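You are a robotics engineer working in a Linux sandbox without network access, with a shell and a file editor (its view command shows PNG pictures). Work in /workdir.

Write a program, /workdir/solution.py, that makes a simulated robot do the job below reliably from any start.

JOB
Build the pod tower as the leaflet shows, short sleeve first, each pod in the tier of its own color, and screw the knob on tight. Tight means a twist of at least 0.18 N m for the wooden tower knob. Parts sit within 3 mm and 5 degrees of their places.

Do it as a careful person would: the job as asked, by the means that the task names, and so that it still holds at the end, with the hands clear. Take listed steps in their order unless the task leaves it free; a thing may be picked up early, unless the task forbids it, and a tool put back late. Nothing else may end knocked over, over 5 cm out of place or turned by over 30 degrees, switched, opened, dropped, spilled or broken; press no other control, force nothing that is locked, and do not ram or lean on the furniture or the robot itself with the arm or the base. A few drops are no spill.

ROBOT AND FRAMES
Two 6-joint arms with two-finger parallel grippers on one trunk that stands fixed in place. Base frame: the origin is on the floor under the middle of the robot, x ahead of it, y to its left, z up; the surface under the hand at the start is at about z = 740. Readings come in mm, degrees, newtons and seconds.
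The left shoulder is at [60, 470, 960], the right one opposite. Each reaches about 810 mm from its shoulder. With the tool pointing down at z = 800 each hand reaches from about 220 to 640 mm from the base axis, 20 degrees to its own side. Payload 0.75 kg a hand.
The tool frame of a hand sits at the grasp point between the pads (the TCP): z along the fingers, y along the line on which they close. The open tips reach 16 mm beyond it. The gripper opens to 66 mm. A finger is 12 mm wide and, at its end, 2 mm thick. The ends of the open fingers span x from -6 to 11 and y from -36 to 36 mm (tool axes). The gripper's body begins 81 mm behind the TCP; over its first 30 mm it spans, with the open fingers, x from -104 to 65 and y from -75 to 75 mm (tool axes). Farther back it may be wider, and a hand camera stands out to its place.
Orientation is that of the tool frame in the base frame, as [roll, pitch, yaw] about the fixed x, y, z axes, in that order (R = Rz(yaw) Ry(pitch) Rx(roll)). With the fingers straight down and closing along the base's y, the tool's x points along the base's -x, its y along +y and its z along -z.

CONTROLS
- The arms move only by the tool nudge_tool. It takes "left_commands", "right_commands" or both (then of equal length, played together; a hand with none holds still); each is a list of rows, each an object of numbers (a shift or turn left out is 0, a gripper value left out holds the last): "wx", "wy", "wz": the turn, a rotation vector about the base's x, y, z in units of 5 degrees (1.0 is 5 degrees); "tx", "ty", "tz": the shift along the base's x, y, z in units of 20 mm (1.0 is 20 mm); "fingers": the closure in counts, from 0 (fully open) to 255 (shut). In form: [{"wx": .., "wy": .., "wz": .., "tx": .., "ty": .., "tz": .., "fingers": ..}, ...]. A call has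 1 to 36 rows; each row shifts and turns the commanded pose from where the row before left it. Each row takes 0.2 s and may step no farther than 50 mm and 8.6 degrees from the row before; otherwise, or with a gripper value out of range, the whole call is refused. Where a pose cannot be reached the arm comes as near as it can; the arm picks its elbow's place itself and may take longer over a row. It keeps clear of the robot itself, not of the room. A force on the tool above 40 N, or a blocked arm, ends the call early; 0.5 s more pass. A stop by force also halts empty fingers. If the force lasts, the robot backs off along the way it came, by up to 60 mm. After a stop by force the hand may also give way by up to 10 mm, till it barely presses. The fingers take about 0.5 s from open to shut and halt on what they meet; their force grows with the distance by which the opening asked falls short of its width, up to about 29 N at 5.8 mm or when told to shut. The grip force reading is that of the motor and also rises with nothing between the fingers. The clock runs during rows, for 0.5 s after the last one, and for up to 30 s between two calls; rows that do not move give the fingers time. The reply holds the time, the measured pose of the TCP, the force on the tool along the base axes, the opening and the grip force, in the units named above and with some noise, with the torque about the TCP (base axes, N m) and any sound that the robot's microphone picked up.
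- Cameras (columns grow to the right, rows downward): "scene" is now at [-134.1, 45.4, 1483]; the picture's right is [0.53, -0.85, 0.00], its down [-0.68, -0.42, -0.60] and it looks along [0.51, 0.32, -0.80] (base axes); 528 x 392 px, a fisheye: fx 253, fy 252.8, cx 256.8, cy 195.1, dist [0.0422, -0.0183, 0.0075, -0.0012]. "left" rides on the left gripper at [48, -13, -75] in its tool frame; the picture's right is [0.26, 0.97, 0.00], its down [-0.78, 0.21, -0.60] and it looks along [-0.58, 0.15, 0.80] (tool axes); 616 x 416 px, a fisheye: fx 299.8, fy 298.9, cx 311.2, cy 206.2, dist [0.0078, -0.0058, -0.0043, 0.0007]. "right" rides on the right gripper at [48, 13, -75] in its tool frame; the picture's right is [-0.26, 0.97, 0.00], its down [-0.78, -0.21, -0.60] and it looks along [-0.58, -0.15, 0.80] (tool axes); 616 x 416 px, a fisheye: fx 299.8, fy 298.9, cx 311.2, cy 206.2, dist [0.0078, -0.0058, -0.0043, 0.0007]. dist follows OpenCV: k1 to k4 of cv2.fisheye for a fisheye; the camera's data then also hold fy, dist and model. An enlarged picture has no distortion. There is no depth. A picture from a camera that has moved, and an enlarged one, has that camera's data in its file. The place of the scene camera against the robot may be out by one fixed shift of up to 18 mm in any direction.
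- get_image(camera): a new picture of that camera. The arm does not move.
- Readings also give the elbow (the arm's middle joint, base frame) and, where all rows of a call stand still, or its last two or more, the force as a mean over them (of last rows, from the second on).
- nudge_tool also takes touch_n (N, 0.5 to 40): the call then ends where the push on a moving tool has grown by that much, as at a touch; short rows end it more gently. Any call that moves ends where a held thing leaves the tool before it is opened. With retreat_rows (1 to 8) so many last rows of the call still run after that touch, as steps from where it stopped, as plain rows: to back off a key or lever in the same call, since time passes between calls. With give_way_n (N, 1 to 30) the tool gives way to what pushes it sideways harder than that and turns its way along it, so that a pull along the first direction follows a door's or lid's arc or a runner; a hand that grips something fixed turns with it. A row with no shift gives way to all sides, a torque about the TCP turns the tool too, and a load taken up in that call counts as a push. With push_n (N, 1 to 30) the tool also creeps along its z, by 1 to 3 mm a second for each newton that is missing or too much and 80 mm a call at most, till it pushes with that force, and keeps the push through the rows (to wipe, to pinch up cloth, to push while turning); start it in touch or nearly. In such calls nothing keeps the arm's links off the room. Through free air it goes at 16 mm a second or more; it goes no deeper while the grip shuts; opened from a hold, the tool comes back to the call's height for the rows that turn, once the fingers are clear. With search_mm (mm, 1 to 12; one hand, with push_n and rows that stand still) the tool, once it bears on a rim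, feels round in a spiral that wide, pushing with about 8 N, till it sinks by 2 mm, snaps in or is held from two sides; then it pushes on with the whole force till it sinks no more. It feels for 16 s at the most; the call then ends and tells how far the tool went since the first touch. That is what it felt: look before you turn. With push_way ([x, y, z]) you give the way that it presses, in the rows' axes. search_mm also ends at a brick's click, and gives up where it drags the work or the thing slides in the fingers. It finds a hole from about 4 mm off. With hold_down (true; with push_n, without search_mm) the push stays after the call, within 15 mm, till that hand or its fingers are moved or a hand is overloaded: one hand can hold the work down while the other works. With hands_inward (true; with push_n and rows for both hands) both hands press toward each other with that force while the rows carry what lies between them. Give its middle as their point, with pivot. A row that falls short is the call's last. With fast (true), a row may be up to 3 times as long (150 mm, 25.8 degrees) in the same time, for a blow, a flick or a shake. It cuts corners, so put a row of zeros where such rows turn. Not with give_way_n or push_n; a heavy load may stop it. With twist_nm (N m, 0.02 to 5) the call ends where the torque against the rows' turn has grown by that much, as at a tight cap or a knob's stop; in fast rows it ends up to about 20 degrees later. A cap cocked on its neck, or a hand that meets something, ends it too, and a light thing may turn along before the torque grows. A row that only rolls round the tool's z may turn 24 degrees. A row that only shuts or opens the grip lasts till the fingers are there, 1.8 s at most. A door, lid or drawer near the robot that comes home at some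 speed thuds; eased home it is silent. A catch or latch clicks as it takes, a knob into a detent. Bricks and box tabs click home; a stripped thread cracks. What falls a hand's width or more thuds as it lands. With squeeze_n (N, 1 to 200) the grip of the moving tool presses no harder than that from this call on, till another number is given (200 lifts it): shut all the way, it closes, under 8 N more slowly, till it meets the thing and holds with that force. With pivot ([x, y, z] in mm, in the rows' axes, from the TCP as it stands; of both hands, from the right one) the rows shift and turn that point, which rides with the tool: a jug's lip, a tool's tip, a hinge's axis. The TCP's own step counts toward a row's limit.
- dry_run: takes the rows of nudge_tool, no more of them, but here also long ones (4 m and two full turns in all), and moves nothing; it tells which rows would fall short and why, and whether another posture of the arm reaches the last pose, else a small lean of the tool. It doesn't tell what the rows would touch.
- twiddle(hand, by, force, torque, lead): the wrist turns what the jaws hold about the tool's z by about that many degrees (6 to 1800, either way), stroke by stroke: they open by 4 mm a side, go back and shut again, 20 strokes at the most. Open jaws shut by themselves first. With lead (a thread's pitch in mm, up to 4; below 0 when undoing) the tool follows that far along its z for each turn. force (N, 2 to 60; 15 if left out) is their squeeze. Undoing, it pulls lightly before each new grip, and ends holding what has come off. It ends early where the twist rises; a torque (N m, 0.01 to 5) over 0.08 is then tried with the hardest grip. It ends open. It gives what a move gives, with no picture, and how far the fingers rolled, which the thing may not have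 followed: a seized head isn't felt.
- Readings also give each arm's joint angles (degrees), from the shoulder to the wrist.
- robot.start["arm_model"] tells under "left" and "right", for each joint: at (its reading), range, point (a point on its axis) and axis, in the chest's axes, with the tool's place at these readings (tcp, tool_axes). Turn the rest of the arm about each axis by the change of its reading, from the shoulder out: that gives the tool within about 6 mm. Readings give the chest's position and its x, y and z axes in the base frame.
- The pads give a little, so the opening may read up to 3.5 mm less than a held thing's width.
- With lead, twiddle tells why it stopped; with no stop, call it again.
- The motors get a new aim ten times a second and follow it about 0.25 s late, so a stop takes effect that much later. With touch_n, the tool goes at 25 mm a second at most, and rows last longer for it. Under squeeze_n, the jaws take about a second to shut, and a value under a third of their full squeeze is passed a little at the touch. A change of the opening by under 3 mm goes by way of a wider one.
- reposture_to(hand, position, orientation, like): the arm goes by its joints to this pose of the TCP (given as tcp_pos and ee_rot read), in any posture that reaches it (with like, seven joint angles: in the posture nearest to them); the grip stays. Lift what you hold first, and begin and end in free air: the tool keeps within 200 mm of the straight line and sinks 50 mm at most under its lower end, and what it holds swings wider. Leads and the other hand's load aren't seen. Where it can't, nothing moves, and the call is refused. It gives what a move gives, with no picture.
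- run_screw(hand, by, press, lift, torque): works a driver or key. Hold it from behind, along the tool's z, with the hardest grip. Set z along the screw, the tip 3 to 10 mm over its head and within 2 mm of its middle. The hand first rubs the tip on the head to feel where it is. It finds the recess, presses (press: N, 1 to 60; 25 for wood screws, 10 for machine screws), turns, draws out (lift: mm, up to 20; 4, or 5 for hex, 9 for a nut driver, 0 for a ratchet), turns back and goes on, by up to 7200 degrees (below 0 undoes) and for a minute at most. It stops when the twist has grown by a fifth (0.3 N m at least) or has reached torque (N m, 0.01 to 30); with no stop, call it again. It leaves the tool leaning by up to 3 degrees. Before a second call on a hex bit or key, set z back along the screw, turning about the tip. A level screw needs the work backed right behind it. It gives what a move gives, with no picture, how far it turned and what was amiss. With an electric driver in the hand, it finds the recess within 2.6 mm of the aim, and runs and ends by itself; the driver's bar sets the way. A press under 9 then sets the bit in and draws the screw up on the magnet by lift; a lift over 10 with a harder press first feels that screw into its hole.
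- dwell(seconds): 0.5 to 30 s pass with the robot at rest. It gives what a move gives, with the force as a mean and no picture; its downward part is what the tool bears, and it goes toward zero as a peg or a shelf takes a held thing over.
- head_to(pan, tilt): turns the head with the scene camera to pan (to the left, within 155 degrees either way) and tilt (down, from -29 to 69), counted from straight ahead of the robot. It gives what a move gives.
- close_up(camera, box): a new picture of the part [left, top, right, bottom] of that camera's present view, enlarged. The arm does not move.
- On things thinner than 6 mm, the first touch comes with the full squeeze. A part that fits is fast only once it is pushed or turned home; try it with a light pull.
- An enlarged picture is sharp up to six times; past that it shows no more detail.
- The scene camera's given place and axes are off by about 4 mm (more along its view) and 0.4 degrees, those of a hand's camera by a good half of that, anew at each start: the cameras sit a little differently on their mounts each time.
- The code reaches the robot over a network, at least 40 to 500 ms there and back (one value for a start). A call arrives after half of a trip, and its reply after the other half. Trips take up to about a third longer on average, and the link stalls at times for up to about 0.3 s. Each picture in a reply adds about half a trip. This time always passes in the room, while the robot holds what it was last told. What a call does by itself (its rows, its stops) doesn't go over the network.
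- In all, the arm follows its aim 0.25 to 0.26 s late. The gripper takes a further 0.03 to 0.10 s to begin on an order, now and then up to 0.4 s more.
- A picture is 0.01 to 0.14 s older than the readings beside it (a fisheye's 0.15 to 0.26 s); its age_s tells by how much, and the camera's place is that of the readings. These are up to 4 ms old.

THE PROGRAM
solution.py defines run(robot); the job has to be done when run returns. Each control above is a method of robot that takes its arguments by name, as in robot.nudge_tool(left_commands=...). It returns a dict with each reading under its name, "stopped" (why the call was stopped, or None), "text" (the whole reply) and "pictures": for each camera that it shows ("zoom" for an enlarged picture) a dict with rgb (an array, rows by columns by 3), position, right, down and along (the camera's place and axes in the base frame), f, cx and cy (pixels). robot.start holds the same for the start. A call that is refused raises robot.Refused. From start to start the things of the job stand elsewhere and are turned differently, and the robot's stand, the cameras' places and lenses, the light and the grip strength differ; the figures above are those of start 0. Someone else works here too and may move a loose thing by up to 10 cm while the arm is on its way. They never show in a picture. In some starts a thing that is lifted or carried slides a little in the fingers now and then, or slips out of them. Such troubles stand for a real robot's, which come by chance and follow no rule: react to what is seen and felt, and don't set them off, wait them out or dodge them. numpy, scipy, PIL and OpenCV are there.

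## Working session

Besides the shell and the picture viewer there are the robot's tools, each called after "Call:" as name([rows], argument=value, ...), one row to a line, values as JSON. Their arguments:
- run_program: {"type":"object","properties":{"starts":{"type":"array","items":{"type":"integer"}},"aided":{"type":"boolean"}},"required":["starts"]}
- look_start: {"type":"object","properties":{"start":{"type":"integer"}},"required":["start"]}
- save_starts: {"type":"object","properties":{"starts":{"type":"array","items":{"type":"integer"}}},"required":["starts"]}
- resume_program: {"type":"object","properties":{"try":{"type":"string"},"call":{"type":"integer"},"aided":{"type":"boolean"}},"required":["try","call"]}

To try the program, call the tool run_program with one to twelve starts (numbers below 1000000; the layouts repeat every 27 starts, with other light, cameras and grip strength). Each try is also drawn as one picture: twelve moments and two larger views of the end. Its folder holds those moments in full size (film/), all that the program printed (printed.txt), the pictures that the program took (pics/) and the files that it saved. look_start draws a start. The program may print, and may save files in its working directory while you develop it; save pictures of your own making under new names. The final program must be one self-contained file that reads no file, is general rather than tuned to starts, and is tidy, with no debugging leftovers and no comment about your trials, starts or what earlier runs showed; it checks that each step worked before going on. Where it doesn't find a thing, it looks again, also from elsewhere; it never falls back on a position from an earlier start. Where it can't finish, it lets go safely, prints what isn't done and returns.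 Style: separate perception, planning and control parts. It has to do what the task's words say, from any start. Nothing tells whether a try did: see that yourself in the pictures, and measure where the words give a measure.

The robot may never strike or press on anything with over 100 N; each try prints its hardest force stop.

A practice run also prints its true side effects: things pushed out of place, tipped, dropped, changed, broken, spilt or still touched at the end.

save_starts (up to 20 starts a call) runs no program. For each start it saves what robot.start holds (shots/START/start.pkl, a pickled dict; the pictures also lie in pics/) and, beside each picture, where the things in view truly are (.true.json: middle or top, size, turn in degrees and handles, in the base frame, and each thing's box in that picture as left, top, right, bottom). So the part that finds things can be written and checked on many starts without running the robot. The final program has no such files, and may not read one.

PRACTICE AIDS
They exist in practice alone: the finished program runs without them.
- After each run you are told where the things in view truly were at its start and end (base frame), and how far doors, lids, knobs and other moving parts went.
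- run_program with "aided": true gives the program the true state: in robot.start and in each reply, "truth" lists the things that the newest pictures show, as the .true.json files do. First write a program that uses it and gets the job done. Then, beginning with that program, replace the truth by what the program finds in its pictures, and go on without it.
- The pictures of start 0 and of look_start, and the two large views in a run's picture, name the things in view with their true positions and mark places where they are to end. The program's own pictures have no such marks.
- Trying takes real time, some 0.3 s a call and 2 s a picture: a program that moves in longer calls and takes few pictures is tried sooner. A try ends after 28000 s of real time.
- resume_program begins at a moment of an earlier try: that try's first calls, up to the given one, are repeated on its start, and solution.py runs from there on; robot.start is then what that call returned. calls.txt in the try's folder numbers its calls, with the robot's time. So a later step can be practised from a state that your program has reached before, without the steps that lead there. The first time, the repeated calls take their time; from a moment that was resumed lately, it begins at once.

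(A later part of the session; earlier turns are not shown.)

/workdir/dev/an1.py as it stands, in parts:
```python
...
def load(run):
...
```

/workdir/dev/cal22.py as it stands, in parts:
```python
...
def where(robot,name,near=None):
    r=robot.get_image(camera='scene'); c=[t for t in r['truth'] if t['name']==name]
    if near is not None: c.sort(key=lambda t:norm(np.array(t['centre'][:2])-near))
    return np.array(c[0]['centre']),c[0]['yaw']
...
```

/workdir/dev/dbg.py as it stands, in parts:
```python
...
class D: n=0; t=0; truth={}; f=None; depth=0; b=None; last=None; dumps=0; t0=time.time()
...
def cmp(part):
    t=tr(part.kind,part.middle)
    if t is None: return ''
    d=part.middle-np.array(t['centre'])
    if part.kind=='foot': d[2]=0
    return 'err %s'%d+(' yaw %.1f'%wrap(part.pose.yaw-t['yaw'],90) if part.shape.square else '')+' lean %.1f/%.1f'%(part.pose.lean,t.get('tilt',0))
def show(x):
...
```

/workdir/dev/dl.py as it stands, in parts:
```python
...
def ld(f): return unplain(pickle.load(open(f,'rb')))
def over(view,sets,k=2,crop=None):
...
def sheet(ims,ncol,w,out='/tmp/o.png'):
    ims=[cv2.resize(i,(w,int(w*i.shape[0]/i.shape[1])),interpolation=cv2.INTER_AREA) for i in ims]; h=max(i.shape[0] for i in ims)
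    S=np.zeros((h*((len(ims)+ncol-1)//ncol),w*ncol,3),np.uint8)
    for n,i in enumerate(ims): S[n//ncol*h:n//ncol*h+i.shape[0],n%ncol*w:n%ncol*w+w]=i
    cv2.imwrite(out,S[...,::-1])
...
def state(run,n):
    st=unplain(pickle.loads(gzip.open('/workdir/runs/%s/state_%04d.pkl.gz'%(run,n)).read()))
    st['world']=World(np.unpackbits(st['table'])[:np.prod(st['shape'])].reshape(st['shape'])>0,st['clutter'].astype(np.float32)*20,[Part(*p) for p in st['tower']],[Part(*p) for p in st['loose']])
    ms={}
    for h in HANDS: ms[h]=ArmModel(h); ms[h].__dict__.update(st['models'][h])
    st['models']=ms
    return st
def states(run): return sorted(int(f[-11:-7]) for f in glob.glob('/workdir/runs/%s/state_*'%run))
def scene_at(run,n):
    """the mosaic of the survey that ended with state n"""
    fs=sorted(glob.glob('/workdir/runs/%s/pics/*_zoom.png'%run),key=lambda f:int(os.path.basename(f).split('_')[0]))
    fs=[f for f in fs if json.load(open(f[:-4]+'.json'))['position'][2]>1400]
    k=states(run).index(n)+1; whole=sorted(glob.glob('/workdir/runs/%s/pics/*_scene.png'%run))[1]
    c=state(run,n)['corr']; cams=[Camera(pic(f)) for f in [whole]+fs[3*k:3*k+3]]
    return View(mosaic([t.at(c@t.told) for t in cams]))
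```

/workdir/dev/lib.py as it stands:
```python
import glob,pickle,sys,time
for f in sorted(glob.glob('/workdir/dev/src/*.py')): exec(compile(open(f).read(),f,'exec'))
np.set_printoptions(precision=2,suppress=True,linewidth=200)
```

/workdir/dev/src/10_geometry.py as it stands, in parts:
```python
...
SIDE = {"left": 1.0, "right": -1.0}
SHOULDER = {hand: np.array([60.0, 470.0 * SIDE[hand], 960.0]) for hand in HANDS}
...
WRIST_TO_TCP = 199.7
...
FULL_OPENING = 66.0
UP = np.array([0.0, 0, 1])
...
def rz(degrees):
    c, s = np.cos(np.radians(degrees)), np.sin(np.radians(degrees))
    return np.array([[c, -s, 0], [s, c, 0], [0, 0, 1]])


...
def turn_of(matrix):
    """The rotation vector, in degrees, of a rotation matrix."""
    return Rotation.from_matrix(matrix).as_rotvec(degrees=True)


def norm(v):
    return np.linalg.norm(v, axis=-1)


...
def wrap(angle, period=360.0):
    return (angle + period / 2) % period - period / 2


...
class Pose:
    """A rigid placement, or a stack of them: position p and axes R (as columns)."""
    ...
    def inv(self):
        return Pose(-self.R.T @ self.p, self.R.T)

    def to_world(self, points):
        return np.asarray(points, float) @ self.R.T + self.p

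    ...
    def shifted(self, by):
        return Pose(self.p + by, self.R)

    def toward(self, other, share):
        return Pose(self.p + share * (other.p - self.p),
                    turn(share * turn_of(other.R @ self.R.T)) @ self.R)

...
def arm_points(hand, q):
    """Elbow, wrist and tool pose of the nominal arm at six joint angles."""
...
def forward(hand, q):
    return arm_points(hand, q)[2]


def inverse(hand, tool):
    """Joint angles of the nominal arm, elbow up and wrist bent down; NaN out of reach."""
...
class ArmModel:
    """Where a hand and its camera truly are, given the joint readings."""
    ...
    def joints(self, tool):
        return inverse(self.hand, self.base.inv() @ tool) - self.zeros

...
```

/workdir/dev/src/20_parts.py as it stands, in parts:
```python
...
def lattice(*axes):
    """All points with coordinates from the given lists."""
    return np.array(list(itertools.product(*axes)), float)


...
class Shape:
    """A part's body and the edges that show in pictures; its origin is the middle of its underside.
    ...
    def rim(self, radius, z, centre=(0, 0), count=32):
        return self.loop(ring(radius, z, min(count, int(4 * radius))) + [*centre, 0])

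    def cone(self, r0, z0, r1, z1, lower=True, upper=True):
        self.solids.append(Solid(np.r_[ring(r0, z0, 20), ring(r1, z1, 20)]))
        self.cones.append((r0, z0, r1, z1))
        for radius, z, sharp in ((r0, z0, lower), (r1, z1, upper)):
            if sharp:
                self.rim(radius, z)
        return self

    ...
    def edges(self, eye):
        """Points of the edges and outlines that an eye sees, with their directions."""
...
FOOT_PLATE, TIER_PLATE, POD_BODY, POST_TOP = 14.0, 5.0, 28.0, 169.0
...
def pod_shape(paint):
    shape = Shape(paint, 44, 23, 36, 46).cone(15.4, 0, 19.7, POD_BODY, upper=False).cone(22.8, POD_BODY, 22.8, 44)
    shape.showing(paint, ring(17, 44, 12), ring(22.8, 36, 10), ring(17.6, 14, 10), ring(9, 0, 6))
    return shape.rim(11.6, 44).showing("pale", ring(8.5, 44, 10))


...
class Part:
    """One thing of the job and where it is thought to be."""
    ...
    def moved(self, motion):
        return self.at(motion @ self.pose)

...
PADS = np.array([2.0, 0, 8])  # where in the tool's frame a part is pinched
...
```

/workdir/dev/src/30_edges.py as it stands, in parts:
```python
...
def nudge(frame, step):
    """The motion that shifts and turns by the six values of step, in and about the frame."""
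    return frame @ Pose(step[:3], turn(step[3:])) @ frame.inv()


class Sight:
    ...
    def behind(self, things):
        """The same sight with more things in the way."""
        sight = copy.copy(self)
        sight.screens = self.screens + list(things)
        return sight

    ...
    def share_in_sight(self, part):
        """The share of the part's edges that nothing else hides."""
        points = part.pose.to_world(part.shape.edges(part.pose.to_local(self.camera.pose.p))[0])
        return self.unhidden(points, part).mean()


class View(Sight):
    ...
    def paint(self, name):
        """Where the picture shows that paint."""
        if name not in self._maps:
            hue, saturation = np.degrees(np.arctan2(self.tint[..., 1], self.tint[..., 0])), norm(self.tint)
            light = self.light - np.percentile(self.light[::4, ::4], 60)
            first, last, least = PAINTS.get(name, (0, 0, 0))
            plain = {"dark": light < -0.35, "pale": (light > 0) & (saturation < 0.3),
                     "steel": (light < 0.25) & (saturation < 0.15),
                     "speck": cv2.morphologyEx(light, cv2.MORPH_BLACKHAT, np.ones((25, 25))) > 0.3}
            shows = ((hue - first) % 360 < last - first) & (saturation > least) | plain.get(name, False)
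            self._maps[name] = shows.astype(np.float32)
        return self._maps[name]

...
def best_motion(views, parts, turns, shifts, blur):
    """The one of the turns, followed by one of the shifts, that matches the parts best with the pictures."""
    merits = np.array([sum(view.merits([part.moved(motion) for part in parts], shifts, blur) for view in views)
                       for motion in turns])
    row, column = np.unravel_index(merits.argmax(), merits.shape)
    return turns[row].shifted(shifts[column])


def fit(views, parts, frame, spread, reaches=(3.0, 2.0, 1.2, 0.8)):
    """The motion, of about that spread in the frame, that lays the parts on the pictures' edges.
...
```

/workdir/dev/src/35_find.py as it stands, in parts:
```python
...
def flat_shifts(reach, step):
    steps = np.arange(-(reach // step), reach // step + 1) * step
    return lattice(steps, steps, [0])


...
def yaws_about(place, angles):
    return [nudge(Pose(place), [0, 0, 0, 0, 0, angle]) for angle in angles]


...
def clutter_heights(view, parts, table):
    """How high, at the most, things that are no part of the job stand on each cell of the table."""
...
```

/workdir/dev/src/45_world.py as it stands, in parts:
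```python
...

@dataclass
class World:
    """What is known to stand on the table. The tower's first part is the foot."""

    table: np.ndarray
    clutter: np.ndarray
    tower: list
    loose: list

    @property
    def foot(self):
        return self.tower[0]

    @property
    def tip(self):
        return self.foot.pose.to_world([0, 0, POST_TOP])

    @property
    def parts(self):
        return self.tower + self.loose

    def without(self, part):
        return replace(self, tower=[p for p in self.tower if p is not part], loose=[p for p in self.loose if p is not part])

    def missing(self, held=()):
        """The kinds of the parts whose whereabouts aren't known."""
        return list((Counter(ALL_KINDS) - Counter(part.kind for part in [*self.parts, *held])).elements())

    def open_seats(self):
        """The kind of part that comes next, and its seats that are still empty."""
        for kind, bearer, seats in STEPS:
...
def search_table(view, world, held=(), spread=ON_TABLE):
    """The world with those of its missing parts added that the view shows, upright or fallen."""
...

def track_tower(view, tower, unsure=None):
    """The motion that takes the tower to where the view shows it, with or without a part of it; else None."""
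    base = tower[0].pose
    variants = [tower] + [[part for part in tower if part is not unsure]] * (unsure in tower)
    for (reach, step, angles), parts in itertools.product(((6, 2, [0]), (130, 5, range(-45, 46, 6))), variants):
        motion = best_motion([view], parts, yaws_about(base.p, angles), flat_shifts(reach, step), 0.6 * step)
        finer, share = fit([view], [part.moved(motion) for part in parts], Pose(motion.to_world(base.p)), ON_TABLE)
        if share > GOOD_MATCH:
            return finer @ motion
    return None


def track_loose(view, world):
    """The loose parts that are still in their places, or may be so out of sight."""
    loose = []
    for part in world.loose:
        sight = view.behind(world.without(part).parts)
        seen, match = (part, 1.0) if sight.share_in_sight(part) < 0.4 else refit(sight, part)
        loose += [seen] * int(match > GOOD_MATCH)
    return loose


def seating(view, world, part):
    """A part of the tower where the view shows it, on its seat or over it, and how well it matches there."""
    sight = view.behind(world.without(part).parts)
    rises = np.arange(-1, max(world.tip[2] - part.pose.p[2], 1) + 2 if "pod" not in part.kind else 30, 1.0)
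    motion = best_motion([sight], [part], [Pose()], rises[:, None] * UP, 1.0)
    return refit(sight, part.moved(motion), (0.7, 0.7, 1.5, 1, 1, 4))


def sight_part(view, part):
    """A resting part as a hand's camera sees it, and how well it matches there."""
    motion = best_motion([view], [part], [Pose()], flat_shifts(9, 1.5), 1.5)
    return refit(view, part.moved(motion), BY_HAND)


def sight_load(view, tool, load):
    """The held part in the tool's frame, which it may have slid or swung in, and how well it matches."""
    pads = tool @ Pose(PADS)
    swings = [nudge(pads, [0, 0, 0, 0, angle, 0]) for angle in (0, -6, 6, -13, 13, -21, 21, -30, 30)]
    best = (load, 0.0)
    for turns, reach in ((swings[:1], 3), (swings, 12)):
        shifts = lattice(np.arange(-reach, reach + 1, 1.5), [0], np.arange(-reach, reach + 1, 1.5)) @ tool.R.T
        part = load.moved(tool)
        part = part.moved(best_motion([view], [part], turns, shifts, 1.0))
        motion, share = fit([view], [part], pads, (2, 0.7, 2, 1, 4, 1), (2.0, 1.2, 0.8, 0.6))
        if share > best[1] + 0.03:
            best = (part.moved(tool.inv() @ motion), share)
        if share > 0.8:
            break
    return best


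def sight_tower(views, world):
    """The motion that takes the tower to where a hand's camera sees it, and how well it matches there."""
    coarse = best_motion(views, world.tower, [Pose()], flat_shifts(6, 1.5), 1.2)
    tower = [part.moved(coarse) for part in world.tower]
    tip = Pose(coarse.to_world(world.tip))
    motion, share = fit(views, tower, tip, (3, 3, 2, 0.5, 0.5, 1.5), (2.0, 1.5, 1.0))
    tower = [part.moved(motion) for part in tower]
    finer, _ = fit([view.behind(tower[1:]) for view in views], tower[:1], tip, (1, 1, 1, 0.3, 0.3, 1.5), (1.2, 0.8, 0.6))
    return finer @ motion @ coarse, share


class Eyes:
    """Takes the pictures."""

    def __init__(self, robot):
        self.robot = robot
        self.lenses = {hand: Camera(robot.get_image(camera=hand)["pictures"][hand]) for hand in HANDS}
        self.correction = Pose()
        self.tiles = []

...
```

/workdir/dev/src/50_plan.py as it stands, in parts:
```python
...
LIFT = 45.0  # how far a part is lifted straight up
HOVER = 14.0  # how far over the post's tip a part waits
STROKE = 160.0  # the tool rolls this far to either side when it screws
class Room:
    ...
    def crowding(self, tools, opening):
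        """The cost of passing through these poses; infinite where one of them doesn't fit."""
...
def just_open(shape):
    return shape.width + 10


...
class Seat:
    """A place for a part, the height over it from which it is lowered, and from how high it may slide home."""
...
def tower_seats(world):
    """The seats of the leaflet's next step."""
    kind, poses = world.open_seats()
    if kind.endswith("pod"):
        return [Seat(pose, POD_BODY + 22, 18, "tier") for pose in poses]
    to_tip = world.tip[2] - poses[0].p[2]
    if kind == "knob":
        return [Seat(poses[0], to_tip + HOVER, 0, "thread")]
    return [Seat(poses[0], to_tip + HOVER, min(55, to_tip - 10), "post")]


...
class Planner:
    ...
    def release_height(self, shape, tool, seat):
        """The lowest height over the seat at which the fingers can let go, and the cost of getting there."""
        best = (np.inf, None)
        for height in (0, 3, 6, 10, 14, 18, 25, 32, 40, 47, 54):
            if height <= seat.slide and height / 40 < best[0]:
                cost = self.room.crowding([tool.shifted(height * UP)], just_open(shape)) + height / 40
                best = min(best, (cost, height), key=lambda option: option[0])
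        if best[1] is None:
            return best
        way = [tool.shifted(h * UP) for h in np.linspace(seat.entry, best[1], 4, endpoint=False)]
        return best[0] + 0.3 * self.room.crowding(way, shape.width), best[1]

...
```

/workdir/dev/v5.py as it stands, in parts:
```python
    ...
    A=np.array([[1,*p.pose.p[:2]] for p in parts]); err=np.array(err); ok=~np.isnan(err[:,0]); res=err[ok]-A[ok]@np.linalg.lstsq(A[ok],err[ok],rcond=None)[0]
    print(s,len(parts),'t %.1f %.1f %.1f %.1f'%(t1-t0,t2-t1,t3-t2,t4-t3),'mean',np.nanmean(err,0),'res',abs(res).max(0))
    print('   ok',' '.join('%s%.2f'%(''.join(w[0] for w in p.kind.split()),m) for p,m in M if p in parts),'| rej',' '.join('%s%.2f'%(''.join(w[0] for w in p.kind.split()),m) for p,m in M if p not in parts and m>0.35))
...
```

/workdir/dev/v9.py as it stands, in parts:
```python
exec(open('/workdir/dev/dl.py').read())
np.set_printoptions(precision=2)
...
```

View /tmp/o.png

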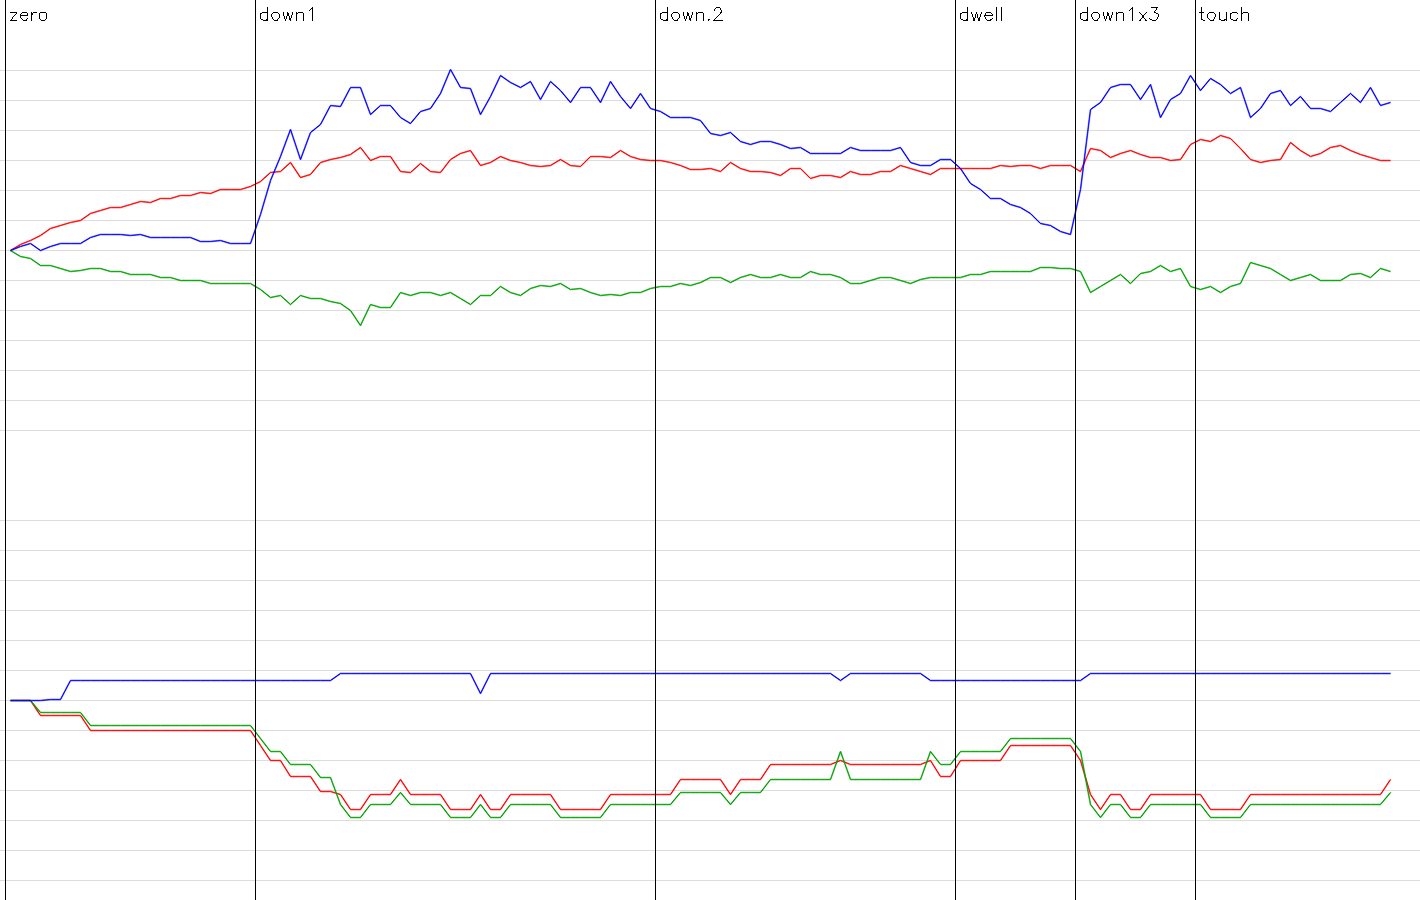

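```bash
cd /workdir && cat > dev/src/60_arm.py <<'EOF'

# ======================================================================================
# Control: moving the soft arms
# ======================================================================================


def eased(seconds):
    """Shares of the way at the end of each row, for a soft start and stop."""
    count = max(1, int(np.ceil(seconds / 0.2)))
    if count < 3:
        return np.arange(1, count + 1) / count
    steps = np.r_[0.3, 0.7, np.ones(count - 1), 0.7, 0.3, 0.1]
    return np.cumsum(steps) / steps.sum()


class Arm:
    """Drives one arm along joint paths, making up for the lag that weight and friction cause."""

    def __init__(self, robot, hand):
        self.robot, self.hand = robot, hand
        self.model = ArmModel(hand)
        self.slack = np.zeros(6)  # how far the joints' aims lie from where they would rest without friction
        self.load = None  # the held part, in the tool's frame
        self.note(robot.start)

    def note(self, reply):
        self.reply = reply
        axes = Rotation.from_euler("xyz", reply[self.hand + "_ee_rot"], degrees=True).as_matrix()
        told = np.delete(reply[self.hand + "_joint angles"], 2)
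        solved = inverse(self.hand, Pose(reply[self.hand + "_tcp_pos"], axes))
        self.q = solved if abs(solved - told).max() < 1 else told
        self.opening = reply[self.hand + "_grip_width"]
        self.twist = reply[self.hand + "_ft_torque"][2]

    @property
    def tool(self):
        return self.model.tool(self.q)

    def sag(self, q):
        """How far the joints' aims lie above the readings under the arm's own weight."""
        elbow, wrist, tool = arm_points(self.hand, q)
        out = rz(-SIDE[self.hand] * q[0])[:, 0]
        hand = wrist + 0.4 * (tool.p - wrist)
        levers = np.array([wrist - SHOULDER[self.hand], hand - elbow]) @ out / 1000
        return np.array([0, -2.6 * levers[0], -1.5 * levers[1], 0, 0, 0])

    def play(self, q):
        """How far a moving joint lags behind its aim; the shoulder's friction grows with its load."""
        return np.array([0.12, max(0.3, -0.55 * self.sag(q)[1]), 0.33, 0.07, 0.07, 0.0])

    def rows_along(self, path):
        """Rows that take the readings through the path, and the joints' aims and slack after them."""
        aim = self.q + self.sag(self.q) + self.slack
        pose, before, rows = forward(self.hand, aim), self.q, []
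        slack = np.clip(self.slack, -self.play(self.q), self.play(self.q))
        for q in path:
            moving = abs(q - before) > 0.04
            slack = np.where(moving, self.play(q) * np.sign(q - before), slack)
            aim = q + self.sag(q) + slack
            ahead = forward(self.hand, aim)
            shift, spin = ahead.p - pose.p, turn_of(ahead.R @ pose.R.T)
            parts = int(max(norm(shift) / 48, norm(spin) / 8.2)) + 1
            values = np.r_[shift / 20, spin / 5] / parts
            rows += [dict(zip(("tx", "ty", "tz", "wx", "wy", "wz"), values.tolist())) for _ in range(parts)]
            before, pose = np.where(moving, q, before), ahead
        return rows, aim, slack

    def follow(self, path, rest=0, contact=False, **options):
        """Runs along a joint path; tells whether it got through without a stop."""
        if not np.isfinite(path).all():
            return False
        rows, aim, slack = self.rows_along(path)
        rows += [{"tx": 0.0} for _ in range(rest)]
        before = self.q
        for first in range(0, len(rows), 36):
            self.note(self.robot.nudge_tool(**{self.hand + "_commands": rows[first:first + 36]}, **options))
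            if self.reply["stopped"] or any("out of reach" in key for key in self.reply):
                self.slack = np.zeros(6)
                return False
        self.slack = aim - self.q - self.sag(self.q)
        if not contact:
            dragged = (abs(self.q - before) > 0.12) & ((self.q - before) * slack > 0)
            self.slack = np.where(dragged, slack, np.clip(self.slack, -self.play(self.q), self.play(self.q)))
        return True

    def swing(self, corners, speed=200.0):
        """Goes through a list of joint angles along straight lines in joint space."""
        path = []
        for a, b in zip([self.q, *corners], corners):
            places = np.array([forward(self.hand, q).p for q in np.linspace(a, b, 7)])
            seconds = max(norm(np.diff(places, axis=0)).sum() / speed, abs(b - a).max() / (0.18 * speed))
            path += [a + share * (b - a) for share in eased(seconds) if seconds > 0]
        return self.follow(path, rest=1)

    def line(self, goal, speed=80.0, **options):
        """Takes the tool along a straight line to a true pose."""
        start = self.tool
        seconds = max(norm(goal.p - start.p) / speed, norm(turn_of(goal.R @ start.R.T)) / (0.25 * speed))
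        return self.follow([self.model.joints(start.toward(goal, share)) for share in eased(seconds)], **options)

    def miss(self, goal, point):
        """The way from a point of the tool to where it is with the tool at the goal."""
        return goal.to_world(point) - self.tool.to_world(point)

    def steer(self, miss, point, drop=0.0):
        """Lowers the wrist, and takes a point of the tool sideways by the wrist's own joints, which stick least."""
        wrist = self.tool.to_world([0, 0, -WRIST_TO_TCP])
        swing = np.degrees(0.9 * np.cross(UP, miss) / (self.tool.to_world(point) - wrist)[2])
        return self.follow([self.model.joints(nudge(Pose(wrist), [0, 0, -drop, *swing]) @ self.tool)])

    def settle(self, goal, point, tolerance):
        """Corrects the pose until the readings put that point of the tool at the goal."""
        for _ in range(9):
            miss = self.miss(goal, point)
            roughly = norm(miss[:2]) < 3 and abs(miss[2]) < 1.7 and norm(turn_of(goal.R @ self.tool.R.T)) < 1.8
            if roughly and norm(miss[:2]) < tolerance:
                return True
            if not (self.steer(miss, point) if roughly else self.line(goal, 25)):
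                break
        return False

    def glide(self, goal, point, tolerance):
        """Brings a point of the tool down to the goal in short steps, so that no big joint has to turn back."""
        for _ in range(12):
            miss = self.miss(goal, point)
            if norm(miss[:2]) < tolerance and miss[2] > -1:
                return True
            if norm(miss[:2]) > 7 or not self.steer(miss, point, np.clip(-miss[2], 0, 3)):
                break
        return False

    def lower(self, goal, allowance, speed=45.0):
        """Goes down to a pose where it may meet something; tells whether it got to within the allowance."""
        for beyond in (0, 4, 7):
            if not self.line(goal.shifted(-beyond * UP), speed, contact=True):
                break
            if self.tool.p[2] - goal.p[2] < allowance:
                return True
        return False

    def relax(self):
        """Stops pushing against whatever the hand touches."""
        self.follow([self.q])

    def fingers(self, opening):
        count = float(np.clip(255 * (1 - opening / FULL_OPENING), 0, 255))
        self.note(self.robot.nudge_tool(**{self.hand + "_commands": [{"fingers": count}]}))
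EOF
python - <<'EOF'
p='/workdir/dev/src/45_world.py'; s=open(p).read()
a=s.index('@dataclass\nclass World'); b=s.index('    def missing')
s=s[:a]+'''@dataclass
class World:
    """What is known to stand on the table. The tower begins with the foot; unsure parts may be on it."""

    table: np.ndarray
    clutter: np.ndarray
    tower: list
    loose: list
    unsure: list = ()

    @property
    def foot(self):
        return self.tower[0]

    @property
    def tip(self):
        return self.foot.pose.to_world([0, 0, POST_TOP])

    @property
    def parts(self):
        return [*self.tower, *self.loose, *self.unsure]

    def without(self, part):
        return replace(self, tower=[p for p in self.tower if p is not part], loose=[p for p in self.loose if p is not part])

    def skew(self, part):
        """How far a square part is turned against the foot."""
        return wrap(part.pose.yaw - self.foot.pose.yaw, 90)

'''+s[b:]
a=s.index('def track_tower'); b=s.index('def track_loose')
s=s[:a]+'''def layer_of(bearer, tower):
    """A square part of the tower with the pods that it bears."""
    return [part for part in tower if part.shape.paint == bearer.shape.paint]


def track_tower(view, tower, unsure):
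    """The tower as the view shows it, with the foot and each tier turned in their own way; else None."""
    base = tower[0].pose
    for (reach, step, angles), extra in itertools.product(((6, 2, [0]), (130, 5, range(-45, 46, 6))),
                                                          [list(unsure)] * bool(unsure) + [[]]):
        parts = tower + extra
        motion = best_motion([view], parts, yaws_about(base.p, angles), flat_shifts(reach, step), 0.6 * step)
        finer, share = fit([view], [part.moved(motion) for part in parts], Pose(motion.to_world(base.p)), ON_TABLE)
        if share > GOOD_MATCH:
            parts = [part.moved(finer @ motion) for part in parts]
            for bearer in [part for part in parts if part.shape.square]:
                layer = layer_of(bearer, parts)
                sight = view.behind(part for part in parts if part not in layer)
                spin = best_motion([sight], layer, yaws_about(bearer.pose.p, range(-8, 9)), np.zeros((1, 3)), 1.0)
                finer = fit([sight], [part.moved(spin) for part in layer], bearer.pose, [0.01] * 5 + [1.5], (1.2, 0.8))[0]
                parts = [part.moved(finer @ spin) if part in layer else part for part in parts]
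            return parts[:len(tower)]
    return None


'''+s[b:]
a=s.index('def seating'); b=s.index('def sight_part')
s=s[:a]+'''def seating(view, world, part):
    """A part where the view shows it, on its seat or higher up, and the share of its edges that show there."""
    sight = view.behind(world.parts)
    turns = yaws_about(part.pose.p, range(-8, 9, 2) if part.shape.square else [0])
    highest = POD_BODY if part.kind.endswith("pod") else world.tip[2] - part.pose.p[2]
    best = (part, 0.0)
    for rises in (np.zeros(1), np.arange(3, highest + 1)):
        seen = part.moved(best_motion([sight], [part], turns, rises[:, None] * UP, 1.0))
        motion, share = fit([sight], [seen], Pose(seen.middle), (0.7, 0.7, 1.2, 1, 1, 2), (1.5, 1.2, 0.8))
        if share > best[1] + 0.05:
            best = (seen.moved(motion), share)
    return best


def check_seats(view, world, held):
    """The world with those missing parts added that sit on the tower's next seats, or are stuck above them."""
    kind, seats = world.open_seats()
    matches = [(seat, *seating(view, world, Part(kind, seat))) for seat in seats if kind in world.missing(held)]
    for seat, seen, match in sorted(matches, key=lambda option: -option[2]):
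        if match > GOOD_MATCH and kind in world.missing(held):
            rise = seen.pose.p[2] - seat.p[2]
            if kind == "knob" or rise < 2.5:
                pose = Pose(seat.p + (kind == "knob") * rise * UP, rz(seen.pose.yaw))
                world = replace(world, tower=world.tower + [Part(kind, pose)])
            else:
                world = replace(world, loose=world.loose + [seen])
    return world


def updated_world(view, world, held):
    """The world as a new mosaic shows it, or None if the tower isn't to be seen."""
    tower = world.tower and track_tower(view.behind(world.loose), world.tower, world.unsure)
    if tower is None:
        return None
    world = replace(world, tower=tower, loose=track_loose(view, world), unsure=())
    world = search_table(view, check_seats(view, world, held) if tower else world, held)
    return replace(world, clutter=clutter_heights(view, world.parts, world.table))


'''+s[b:]
a=s.index('def sight_load'); b=s.index('class Eyes')
s=s[:a]+'''def sight_load(view, tool, load):
    """The held part in the tool's frame, which it may have slid or swung in, and how well it matches."""
    pads = tool @ Pose(PADS)
    swings = [nudge(pads, [0, 0, 0, 0, angle, 0]) for angle in (0, -6, 6, -13, 13, -21, 21, -30, 30)]
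    best, expected = (load, 0.0), view.share_in_sight(load.moved(tool))
    for turns, reach in ((swings[:1], 3), (swings, 12)):
        shifts = lattice(np.arange(-reach, reach + 1, 1.5), [0], np.arange(-reach, reach + 1, 1.5)) @ tool.R.T
        part = load.moved(tool)
        part = part.moved(best_motion([view], [part], turns, shifts, 1.0))
        motion, share = fit([view], [part], pads, (2, 0.7, 2, 1, 4, 1), (2.0, 1.2, 0.8, 0.6))
        share *= min(1.0, 0.15 + view.share_in_sight(part.moved(motion)) / max(expected, 0.1))
        if share > best[1] + 0.05:
            best = (part.moved(tool.inv() @ motion), share)
        if share > 0.8:
            break
    return best


def sight_tower(views, world, bearer):
    """The motion that takes the foot or a tier to where a hand's camera sees it, and how well the tower matches."""
    motion = best_motion(views, world.tower, [Pose()], flat_shifts(6, 1.5), 1.2)
    top = Pose(motion.to_world(bearer.pose.to_world([0, 0, bearer.shape.height])))
    finer, share = fit(views, [part.moved(motion) for part in world.tower], top, (3, 3, 2, 0.5, 0.5, 1.5), (2.0, 1.5, 1.0))
    motion, layer = finer @ motion, layer_of(bearer, world.tower)
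    views = [view.behind(part.moved(motion) for part in world.tower if part not in layer) for view in views]
    finer, _ = fit(views, [part.moved(motion) for part in layer], top, (1, 1, 1, 0.3, 0.3, 1.5), (1.2, 0.8, 0.6))
    return finer @ motion, share


'''+s[b:]
open(p,'w').write(s)

p='/workdir/dev/src/30_edges.py'; s=open(p).read()
s=s.replace('"pale": (light > 0) & (saturation < 0.3)','"pale": (light > -0.35) & (saturation < 0.3)')
open(p,'w').write(s)
p='/workdir/dev/src/20_parts.py'; s=open(p).read()
s=s.replace('Shape(paint, 44, 23, 36, 46)','Shape(paint, 44, 23, 38.5, 46)')
open(p,'w').write(s)
p='/workdir/dev/src/50_plan.py'; s=open(p).read()
s=s.replace('HOVER = 14.0','HOVER = 17.0').replace('Seat(pose, POD_BODY + 22, 18, "tier")','Seat(pose, POD_BODY + 22, 14, "tier")')
s=s.replace('''            if height <= seat.slide and height / 40 < best[0]:
                cost = self.room.crowding([tool.shifted(height * UP)], just_open(shape)) + height / 40
''','''            fall = 1.4 * height / max(seat.slide, 1)
            if height <= seat.slide and fall < best[0]:
                cost = self.room.crowding([tool.shifted(height * UP)], just_open(shape)) + fall
''')
open(p,'w').write(s)
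EOF
cat > /tmp/a.py <<'EOF'
exec(open('/workdir/dev/dl.py').read())
for f in sorted(glob.glob('/workdir/runs/02[23]_*/load_*')):
    (v,tool,load),(r0,m0),D.truth=ld(f); r,m=sight_load(v,tool,load)
    if 'pod' not in r.kind: print(f[14:-4],r.kind,'%.2f -> %.2f'%(m0,m),'moved',r.middle-load.middle,turn_of(r.pose.R@load.pose.R.T),cmp(r.moved(tool)),len(v.edges([r.moved(tool)])[0]))
for run in ('023_start1','023_start2','023_start3'):
    S=states(run)[:14]
    for a,b in zip(S,S[1:]):
        w=state(run,a)['world']; w1=state(run,b)['world']; v=scene_at(run,b); t0=time.time()
        tw=track_tower(v.behind(w1.loose),w.tower,w1.tower[len(w.tower):]); w=replace(w1,tower=tw); t1=time.time()
        kind,seats=w.open_seats(); out=[seating(v,w,Part(kind,s)) for s in seats]
        print(run,b,len(w1.tower)-len(tw),'yaw %.1f'%tw[0].pose.yaw,['%.1f'%w.skew(p) for p in tw[1:] if p.shape.square],kind,['%.2f %.1f'%(m,p.pose.p[2]-seats[0].p[2]) for p,m in out],'%.1f %.1f'%(t1-t0,time.time()-t1))
EOF
python /tmp/a.py
```

```text
022_start1/load_0062 knob 0.90 -> 0.89 moved [-1.   0.2 -1.1] [-0.  -0.1 -0. ] err [-0.4  0.8  0.9] lean 0.5/0.0 89
022_start1/load_0100 short sleeve 0.91 -> 0.87 moved [-0.7 -0.3  0.2] [ 0.2  2.3 -0.1] err [-1.6  1.  -1.9] lean 1.5/1.0 92
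022_start1/load_0116 short sleeve 0.91 -> 0.84 moved [ 0.2 -0.  -0.3] [ 0.1 -0.  -0.1] err [-2.   1.1 -2. ] lean 1.2/4.0 92
022_start1/load_0127 short sleeve 0.90 -> 0.86 moved [ 0.1  0.  -0.2] [ 0.1  0.  -0.1] err [-1.6  0.7 -1.6] lean 0.7/2.0 92
022_start1/load_0139 short sleeve 0.83 -> 0.83 moved [-0.2 -0.   0.3] [ 0.1  1.9 -0. ] err [-1.9  1.1 -1.8] lean 1.1/2.0 89
022_start1/load_0157 short sleeve 0.87 -> 0.89 moved [-0.1  1.  -0.4] [-0.2 -0.1  0.2] err [-3.1  0.1  0.2] lean 0.8/1.0 89
022_start1/load_0180 short sleeve 0.91 -> 0.84 moved [-1.  -0.3 -1. ] [-0.2  2.   0.2] err [-1.8  0.6  0.4] lean 2.5/1.0 98
022_start1/load_0184 short sleeve 0.90 -> 0.88 moved [-0.1  0.1  0.3] [-0.2  0.2  0.2] err [-1.6  1.1 -0. ] lean 0.3/2.0 98
022_start1/load_0203 red tier 0.83 -> 0.73 moved [ 0.2 -0.2 -0.9] [-0.1 -0.  -0.1] err [-2.5 -0.2  0.8] yaw 0.5 lean 0.4/0.0 144
022_start1/load_0210 red tier 0.79 -> 0.72 moved [-0.1 -0.1  0.2] [-0.1 -0.1 -0. ] err [-1.5 -0.7  1.1] yaw 0.2 lean 0.1/0.0 144
023_start1/load_0062 knob 0.92 -> 0.89 moved [-0.1  1.1 -0.7] [-0.  -0.2 -0.1] err [1.3 0.4 1.1] lean 0.4/1.0 81
023_start1/load_0106 short sleeve 0.77 -> 0.88 moved [-1.7 -0.  -0.2] [ 0.2  1.9 -0.1] err [-0.3  0.6  0.5] lean 1.7/1.0 93
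023_start1/load_0112 short sleeve 0.65 -> 0.87 moved [ 0.2  0.5 -0.9] [ 0.1  2.  -0.1] err [0.3 1.4 0.3] lean 2.3/0.0 92
023_start1/load_0123 short sleeve 0.59 -> 0.77 moved [ 0.2 -0.1 -2.8] [ 0.1  0.4 -0. ] err [ 5.  -2.1 -1.8] lean 0.5/14.0 84
023_start1/load_0130 short sleeve 0.63 -> 0.80 moved [ 0.3  0.2 -1.8] [-0.2  0.1  0.2] err [ 2.8 -0.5 -1.7] lean 0.3/15.0 88
023_start1/load_0150 red tier 0.89 -> 0.79 moved [-0.2  0.1 -0.1] [ 0.1 -0.   0.2] err [-1.9  0.9  0.8] yaw 0.1 lean 0.5/1.0 137
023_start1/load_0154 red tier 0.87 -> 0.78 moved [ 0.1  0.1 -0.2] [ 0.   0.1 -0.1] err [-1.1  1.1  1.3] yaw -0.4 lean 0.9/1.0 137
023_start1/load_0259 long sleeve 0.79 -> 0.84 moved [-1.8  0.6  1.6] [-0.1  1.2 -0.1] err [-0.6 -1.5 -2.7] lean 1.4/0.0 95
023_start1/load_0269 long sleeve 0.84 -> 0.46 moved [-2.  -0.6 -3.3] [-0.2  0.5  0.2] err [ -1.  -16.6  -9.4] lean 0.4/30.0 99
023_start2/load_0061 ferrule 0.95 -> 0.89 moved [ 0.4 -0.3 -1.3] [ 0.1 -0.6  0. ] err [ 1.4 -1.1 -0.8] lean 0.3/0.0 51
023_start2/load_0081 short sleeve 0.89 -> 0.92 moved [-2.5  0.5  1.9] [-0.   1.5 -0.1] err [ 0.5 -2.8 -1.4] lean 1.8/0.0 86
023_start2/load_0113 knob 0.94 -> 0.94 moved [ 0.3  0.3 -0.9] [ 0.1 -0.3 -0. ] err [ 1.1 -1.4 -0.4] lean 0.2/0.0 102
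023_start2/load_0136 short sleeve 0.78 -> 0.88 moved [-0.4  0.4 -0.1] [ 0.1  1.6 -0.1] err [-0.3 -0.6 -0. ] lean 1.5/1.0 93
023_start2/load_0144 short sleeve 0.83 -> 0.90 moved [ 1.1  0.3 -3.1] [ 0.   1.1 -0.1] err [ 0.3 -0.9  0. ] lean 0.8/1.0 95
023_start2/load_0163 red tier 0.85 -> 0.69 moved [ 0.3 -0.1 -0.3] [-0.3 -0.1  0. ] err [ 0.7 -1.8 -0.5] yaw 0.5 lean 0.5/0.0 146
023_start2/load_0169 red tier 0.85 -> 0.72 moved [0.1 0.1 0.6] [-0.1  0.3  0.1] err [ 1.  -1.8 -0.6] yaw 0.5 lean 0.8/1.0 147
023_start2/load_0265 long sleeve 0.88 -> 0.88 moved [ 1.1 -0.3 -0.1] [ 0.2  1.3 -0.1] err [ 1.7 -2.6 -2.1] lean 1.4/0.0 98
023_start2/load_0283 long sleeve 0.97 -> 0.89 moved [-0.8 -0.3  0.4] [ 0.1  0.9 -0. ] err [ 1.8 -2.4 -1. ] lean 1.2/0.0 97
023_start2/load_0287 long sleeve 0.93 -> 0.87 moved [-0.   0.7 -0.7] [-0.3  0.4  0.2] err [ 1.7 -2.7 -1.1] lean 0.7/1.0 97
023_start3/load_0073 short sleeve 0.90 -> 0.88 moved [-1.   0.4 -0.6] [-0.2  1.8  0.2] err [-0.8  3.3 -0.4] lean 2.5/0.0 90
023_start3/load_0080 short sleeve 0.83 -> 0.86 moved [ 0.6  0.5 -1.3] [ 0.   1.7 -0.1] err [-1.2  4.  -0.3] lean 1.3/1.0 87
023_start3/load_0103 red tier 0.94 -> 0.91 moved [ 0.4  0.2 -0.4] [-0.1  0.1  0.2] err [-1.1  0.5  0.5] yaw 0.4 lean 1.1/1.0 124
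023_start3/load_0113 red tier 0.93 -> 0.85 moved [ 0.1 -0.3 -0.3] [ 0.1 -0.9  0.1] err [-1.   1.6  0.5] yaw 0.4 lean 1.1/1.0 122
023_start3/load_0212 long sleeve 0.82 -> 0.87 moved [-0.4  0.7 -0.7] [ 0.2  1.2 -0.1] err [-0.1  0.  -0.3] lean 0.7/0.0 95
023_start3/load_0217 long sleeve 0.77 -> 0.84 moved [-0.3  0.7  0.6] [ 0.4  1.8 -0.2] err [ 0.4 -0.5 -0.2] lean 2.1/1.0 94
023_start1 71 0 yaw 83.8 [] short sleeve ['0.22 140.3'] 0.3 0.1
023_start1 86 0 yaw 80.7 [] short sleeve ['0.16 0.1'] 1.2 0.1
023_start1 93 0 yaw 80.7 [] short sleeve ['0.09 0.2'] 0.2 0.1
023_start1 117 0 yaw 80.7 [] short sleeve ['0.12 6.6'] 0.2 0.1
023_start1 138 1 yaw 80.7 [] short sleeve ['0.81 0.2'] 0.3 0.0
023_start1 162 1 yaw 80.6 [] red tier ['0.92 0.2'] 0.3 0.1
023_start1 180 1 yaw 80.5 ['0.3'] red pod ['0.97 -0.3', '0.15 -0.5', '0.30 3.9', '0.17 3.4'] 0.4 0.1
023_start1 200 1 yaw 80.3 ['1.2'] red pod ['0.11 0.4', '0.91 0.1', '0.15 3.8'] 0.4 0.1
023_start1 218 1 yaw 80.6 ['-2.5'] red pod ['0.20 3.3', '0.94 1.1'] 0.5 0.0
023_start1 225 0 yaw 80.8 ['-3.6'] red pod ['0.20 24.0'] 0.5 0.0
023_start1 246 1 yaw 80.7 ['-3.5'] red pod ['0.90 1.1'] 0.5 0.0
023_start1 277 0 yaw 80.4 ['0.5'] long sleeve ['0.18 -0.3'] 0.5 0.1
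023_start1 283 0 yaw 80.4 ['0.6'] long sleeve ['0.19 -0.3'] 0.5 0.1
023_start2 71 0 yaw 34.0 [] short sleeve ['0.26 0.0'] 0.2 0.1
023_start2 90 0 yaw 33.9 [] short sleeve ['0.28 -0.0'] 0.2 0.1
023_start2 104 0 yaw 31.6 [] short sleeve ['0.25 0.5'] 1.1 0.1
023_start2 122 0 yaw 31.6 [] short sleeve ['0.28 0.6'] 0.2 0.1
023_start2 152 1 yaw 31.6 [] short sleeve ['0.84 0.1'] 0.3 0.0
023_start2 177 1 yaw 31.5 [] red tier ['0.81 -0.2'] 0.3 0.1
023_start2 195 1 yaw 31.5 ['0.2'] red pod ['0.92 1.1', '0.22 -0.7', '0.14 3.4', '0.09 13.5'] 0.4 0.1
023_start2 214 1 yaw 31.4 ['-0.1'] red pod ['0.98 0.9', '0.13 3.6', '0.08 3.3'] 0.5 0.1
023_start2 234 1 yaw 31.5 ['-0.3'] red pod ['0.08 -0.5', '0.87 0.5'] 0.5 0.0
023_start2 253 1 yaw 31.6 ['-0.3'] red pod ['0.92 0.6'] 0.5 0.0
023_start2 279 0 yaw 31.5 ['-0.2'] long sleeve ['0.19 0.1'] 0.5 0.1
023_start2 296 0 yaw 31.5 ['-0.2'] long sleeve ['0.89 -0.0'] 0.5 0.1
023_start2 302 0 yaw 31.5 ['-0.2'] long sleeve ['0.89 0.0'] 0.5 0.1
023_start3 89 1 yaw 7.5 [] short sleeve ['0.80 0.6'] 0.3 0.0
023_start3 121 1 yaw 7.6 [] red tier ['0.87 0.6'] 0.3 0.1
023_start3 145 1 yaw 7.7 ['-0.5'] red pod ['0.26 -0.6', '0.21 -0.7', '0.92 -0.4', '0.24 2.4'] 0.4 0.1
023_start3 164 1 yaw 8.3 ['-5.0'] red pod ['0.92 0.5', '0.21 27.0', '0.18 3.4'] 0.4 0.1
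023_start3 183 1 yaw 8.0 ['-5.8'] red pod ['0.90 1.0', '0.11 0.4'] 0.4 0.0
023_start3 201 1 yaw 7.9 ['-6.1'] red pod ['0.91 0.6'] 0.5 0.0
023_start3 225 0 yaw 7.7 ['-5.9'] long sleeve ['0.88 -0.5'] 0.5 0.1
023_start3 228 0 yaw 7.8 ['-6.0'] long sleeve ['0.89 -0.6'] 0.5 0.1
023_start3 231 0 yaw 7.8 ['-6.0'] long sleeve ['0.89 -0.5'] 0.5 0.1
023_start3 234 0 yaw 7.7 ['-6.0'] long sleeve ['0.90 -0.6'] 0.5 0.1
023_start3 237 0 yaw 7.8 ['-6.0'] long sleeve ['0.89 -0.6'] 0.5 0.1
023_start3 240 0 yaw 7.8 ['-6.0'] long sleeve ['0.88 -0.5'] 0.5 0.1
023_start3 243 0 yaw 7.8 ['-5.9'] long sleeve ['0.88 -0.5'] 0.5 0.1
```

```bash
cd /workdir && cat > /tmp/a.py <<'EOF'
exec(open('/workdir/dev/dl.py').read())
def sl(L,c=0.8,rb=6.5,ci=0.8):
    s=Shape("steel", L, 10.5, L - 13, 21, two_way=True).cone(10.5,c,10.5,L-c,lower=False,upper=False).cone(10.5-c,0,10.5,c).cone(10.5,L-c,10.5-c,L)
    s.rim(rb+ci,L).rim(rb+ci,0).rim(rb,L-ci).rim(rb,ci); return s
ims=[]
for f in ['023_start1/load_0259','023_start1/load_0106','023_start2/load_0283']:
    (v,tool,load),_,D.truth=ld('/workdir/runs/'+f+'.pkl'); r,m=sight_load(v,tool,load)
    p=Part(r.kind,tool@r.pose,sl(r.shape.height)); mo,sh=fit([v],[p],tool@Pose(PADS),(2,1,2,1,4,1),(0.8,0.5,0.3,0.3)); p=p.moved(mo)
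    print(sh,cmp(p),cmp(r.moved(tool))); im=over(v,[([p],(255,0,0))],2,20); ims.append(im)
sheet(ims,3,660)
EOF
python /tmp/a.py
```

```text
0.6987676610098993 err [-0.4 -1.1 -1.6] lean 1.8/0.0 err [-0.6 -1.5 -2.7] lean 1.4/0.0
0.743414351932958 err [-1.1  0.8  0.6] lean 0.9/1.0 err [-0.3  0.6  0.5] lean 1.7/1.0
0.7771455562098772 err [ 1.6 -2.1 -1.2] lean 1.5/0.0 err [ 1.8 -2.4 -1. ] lean 1.2/0.0
```

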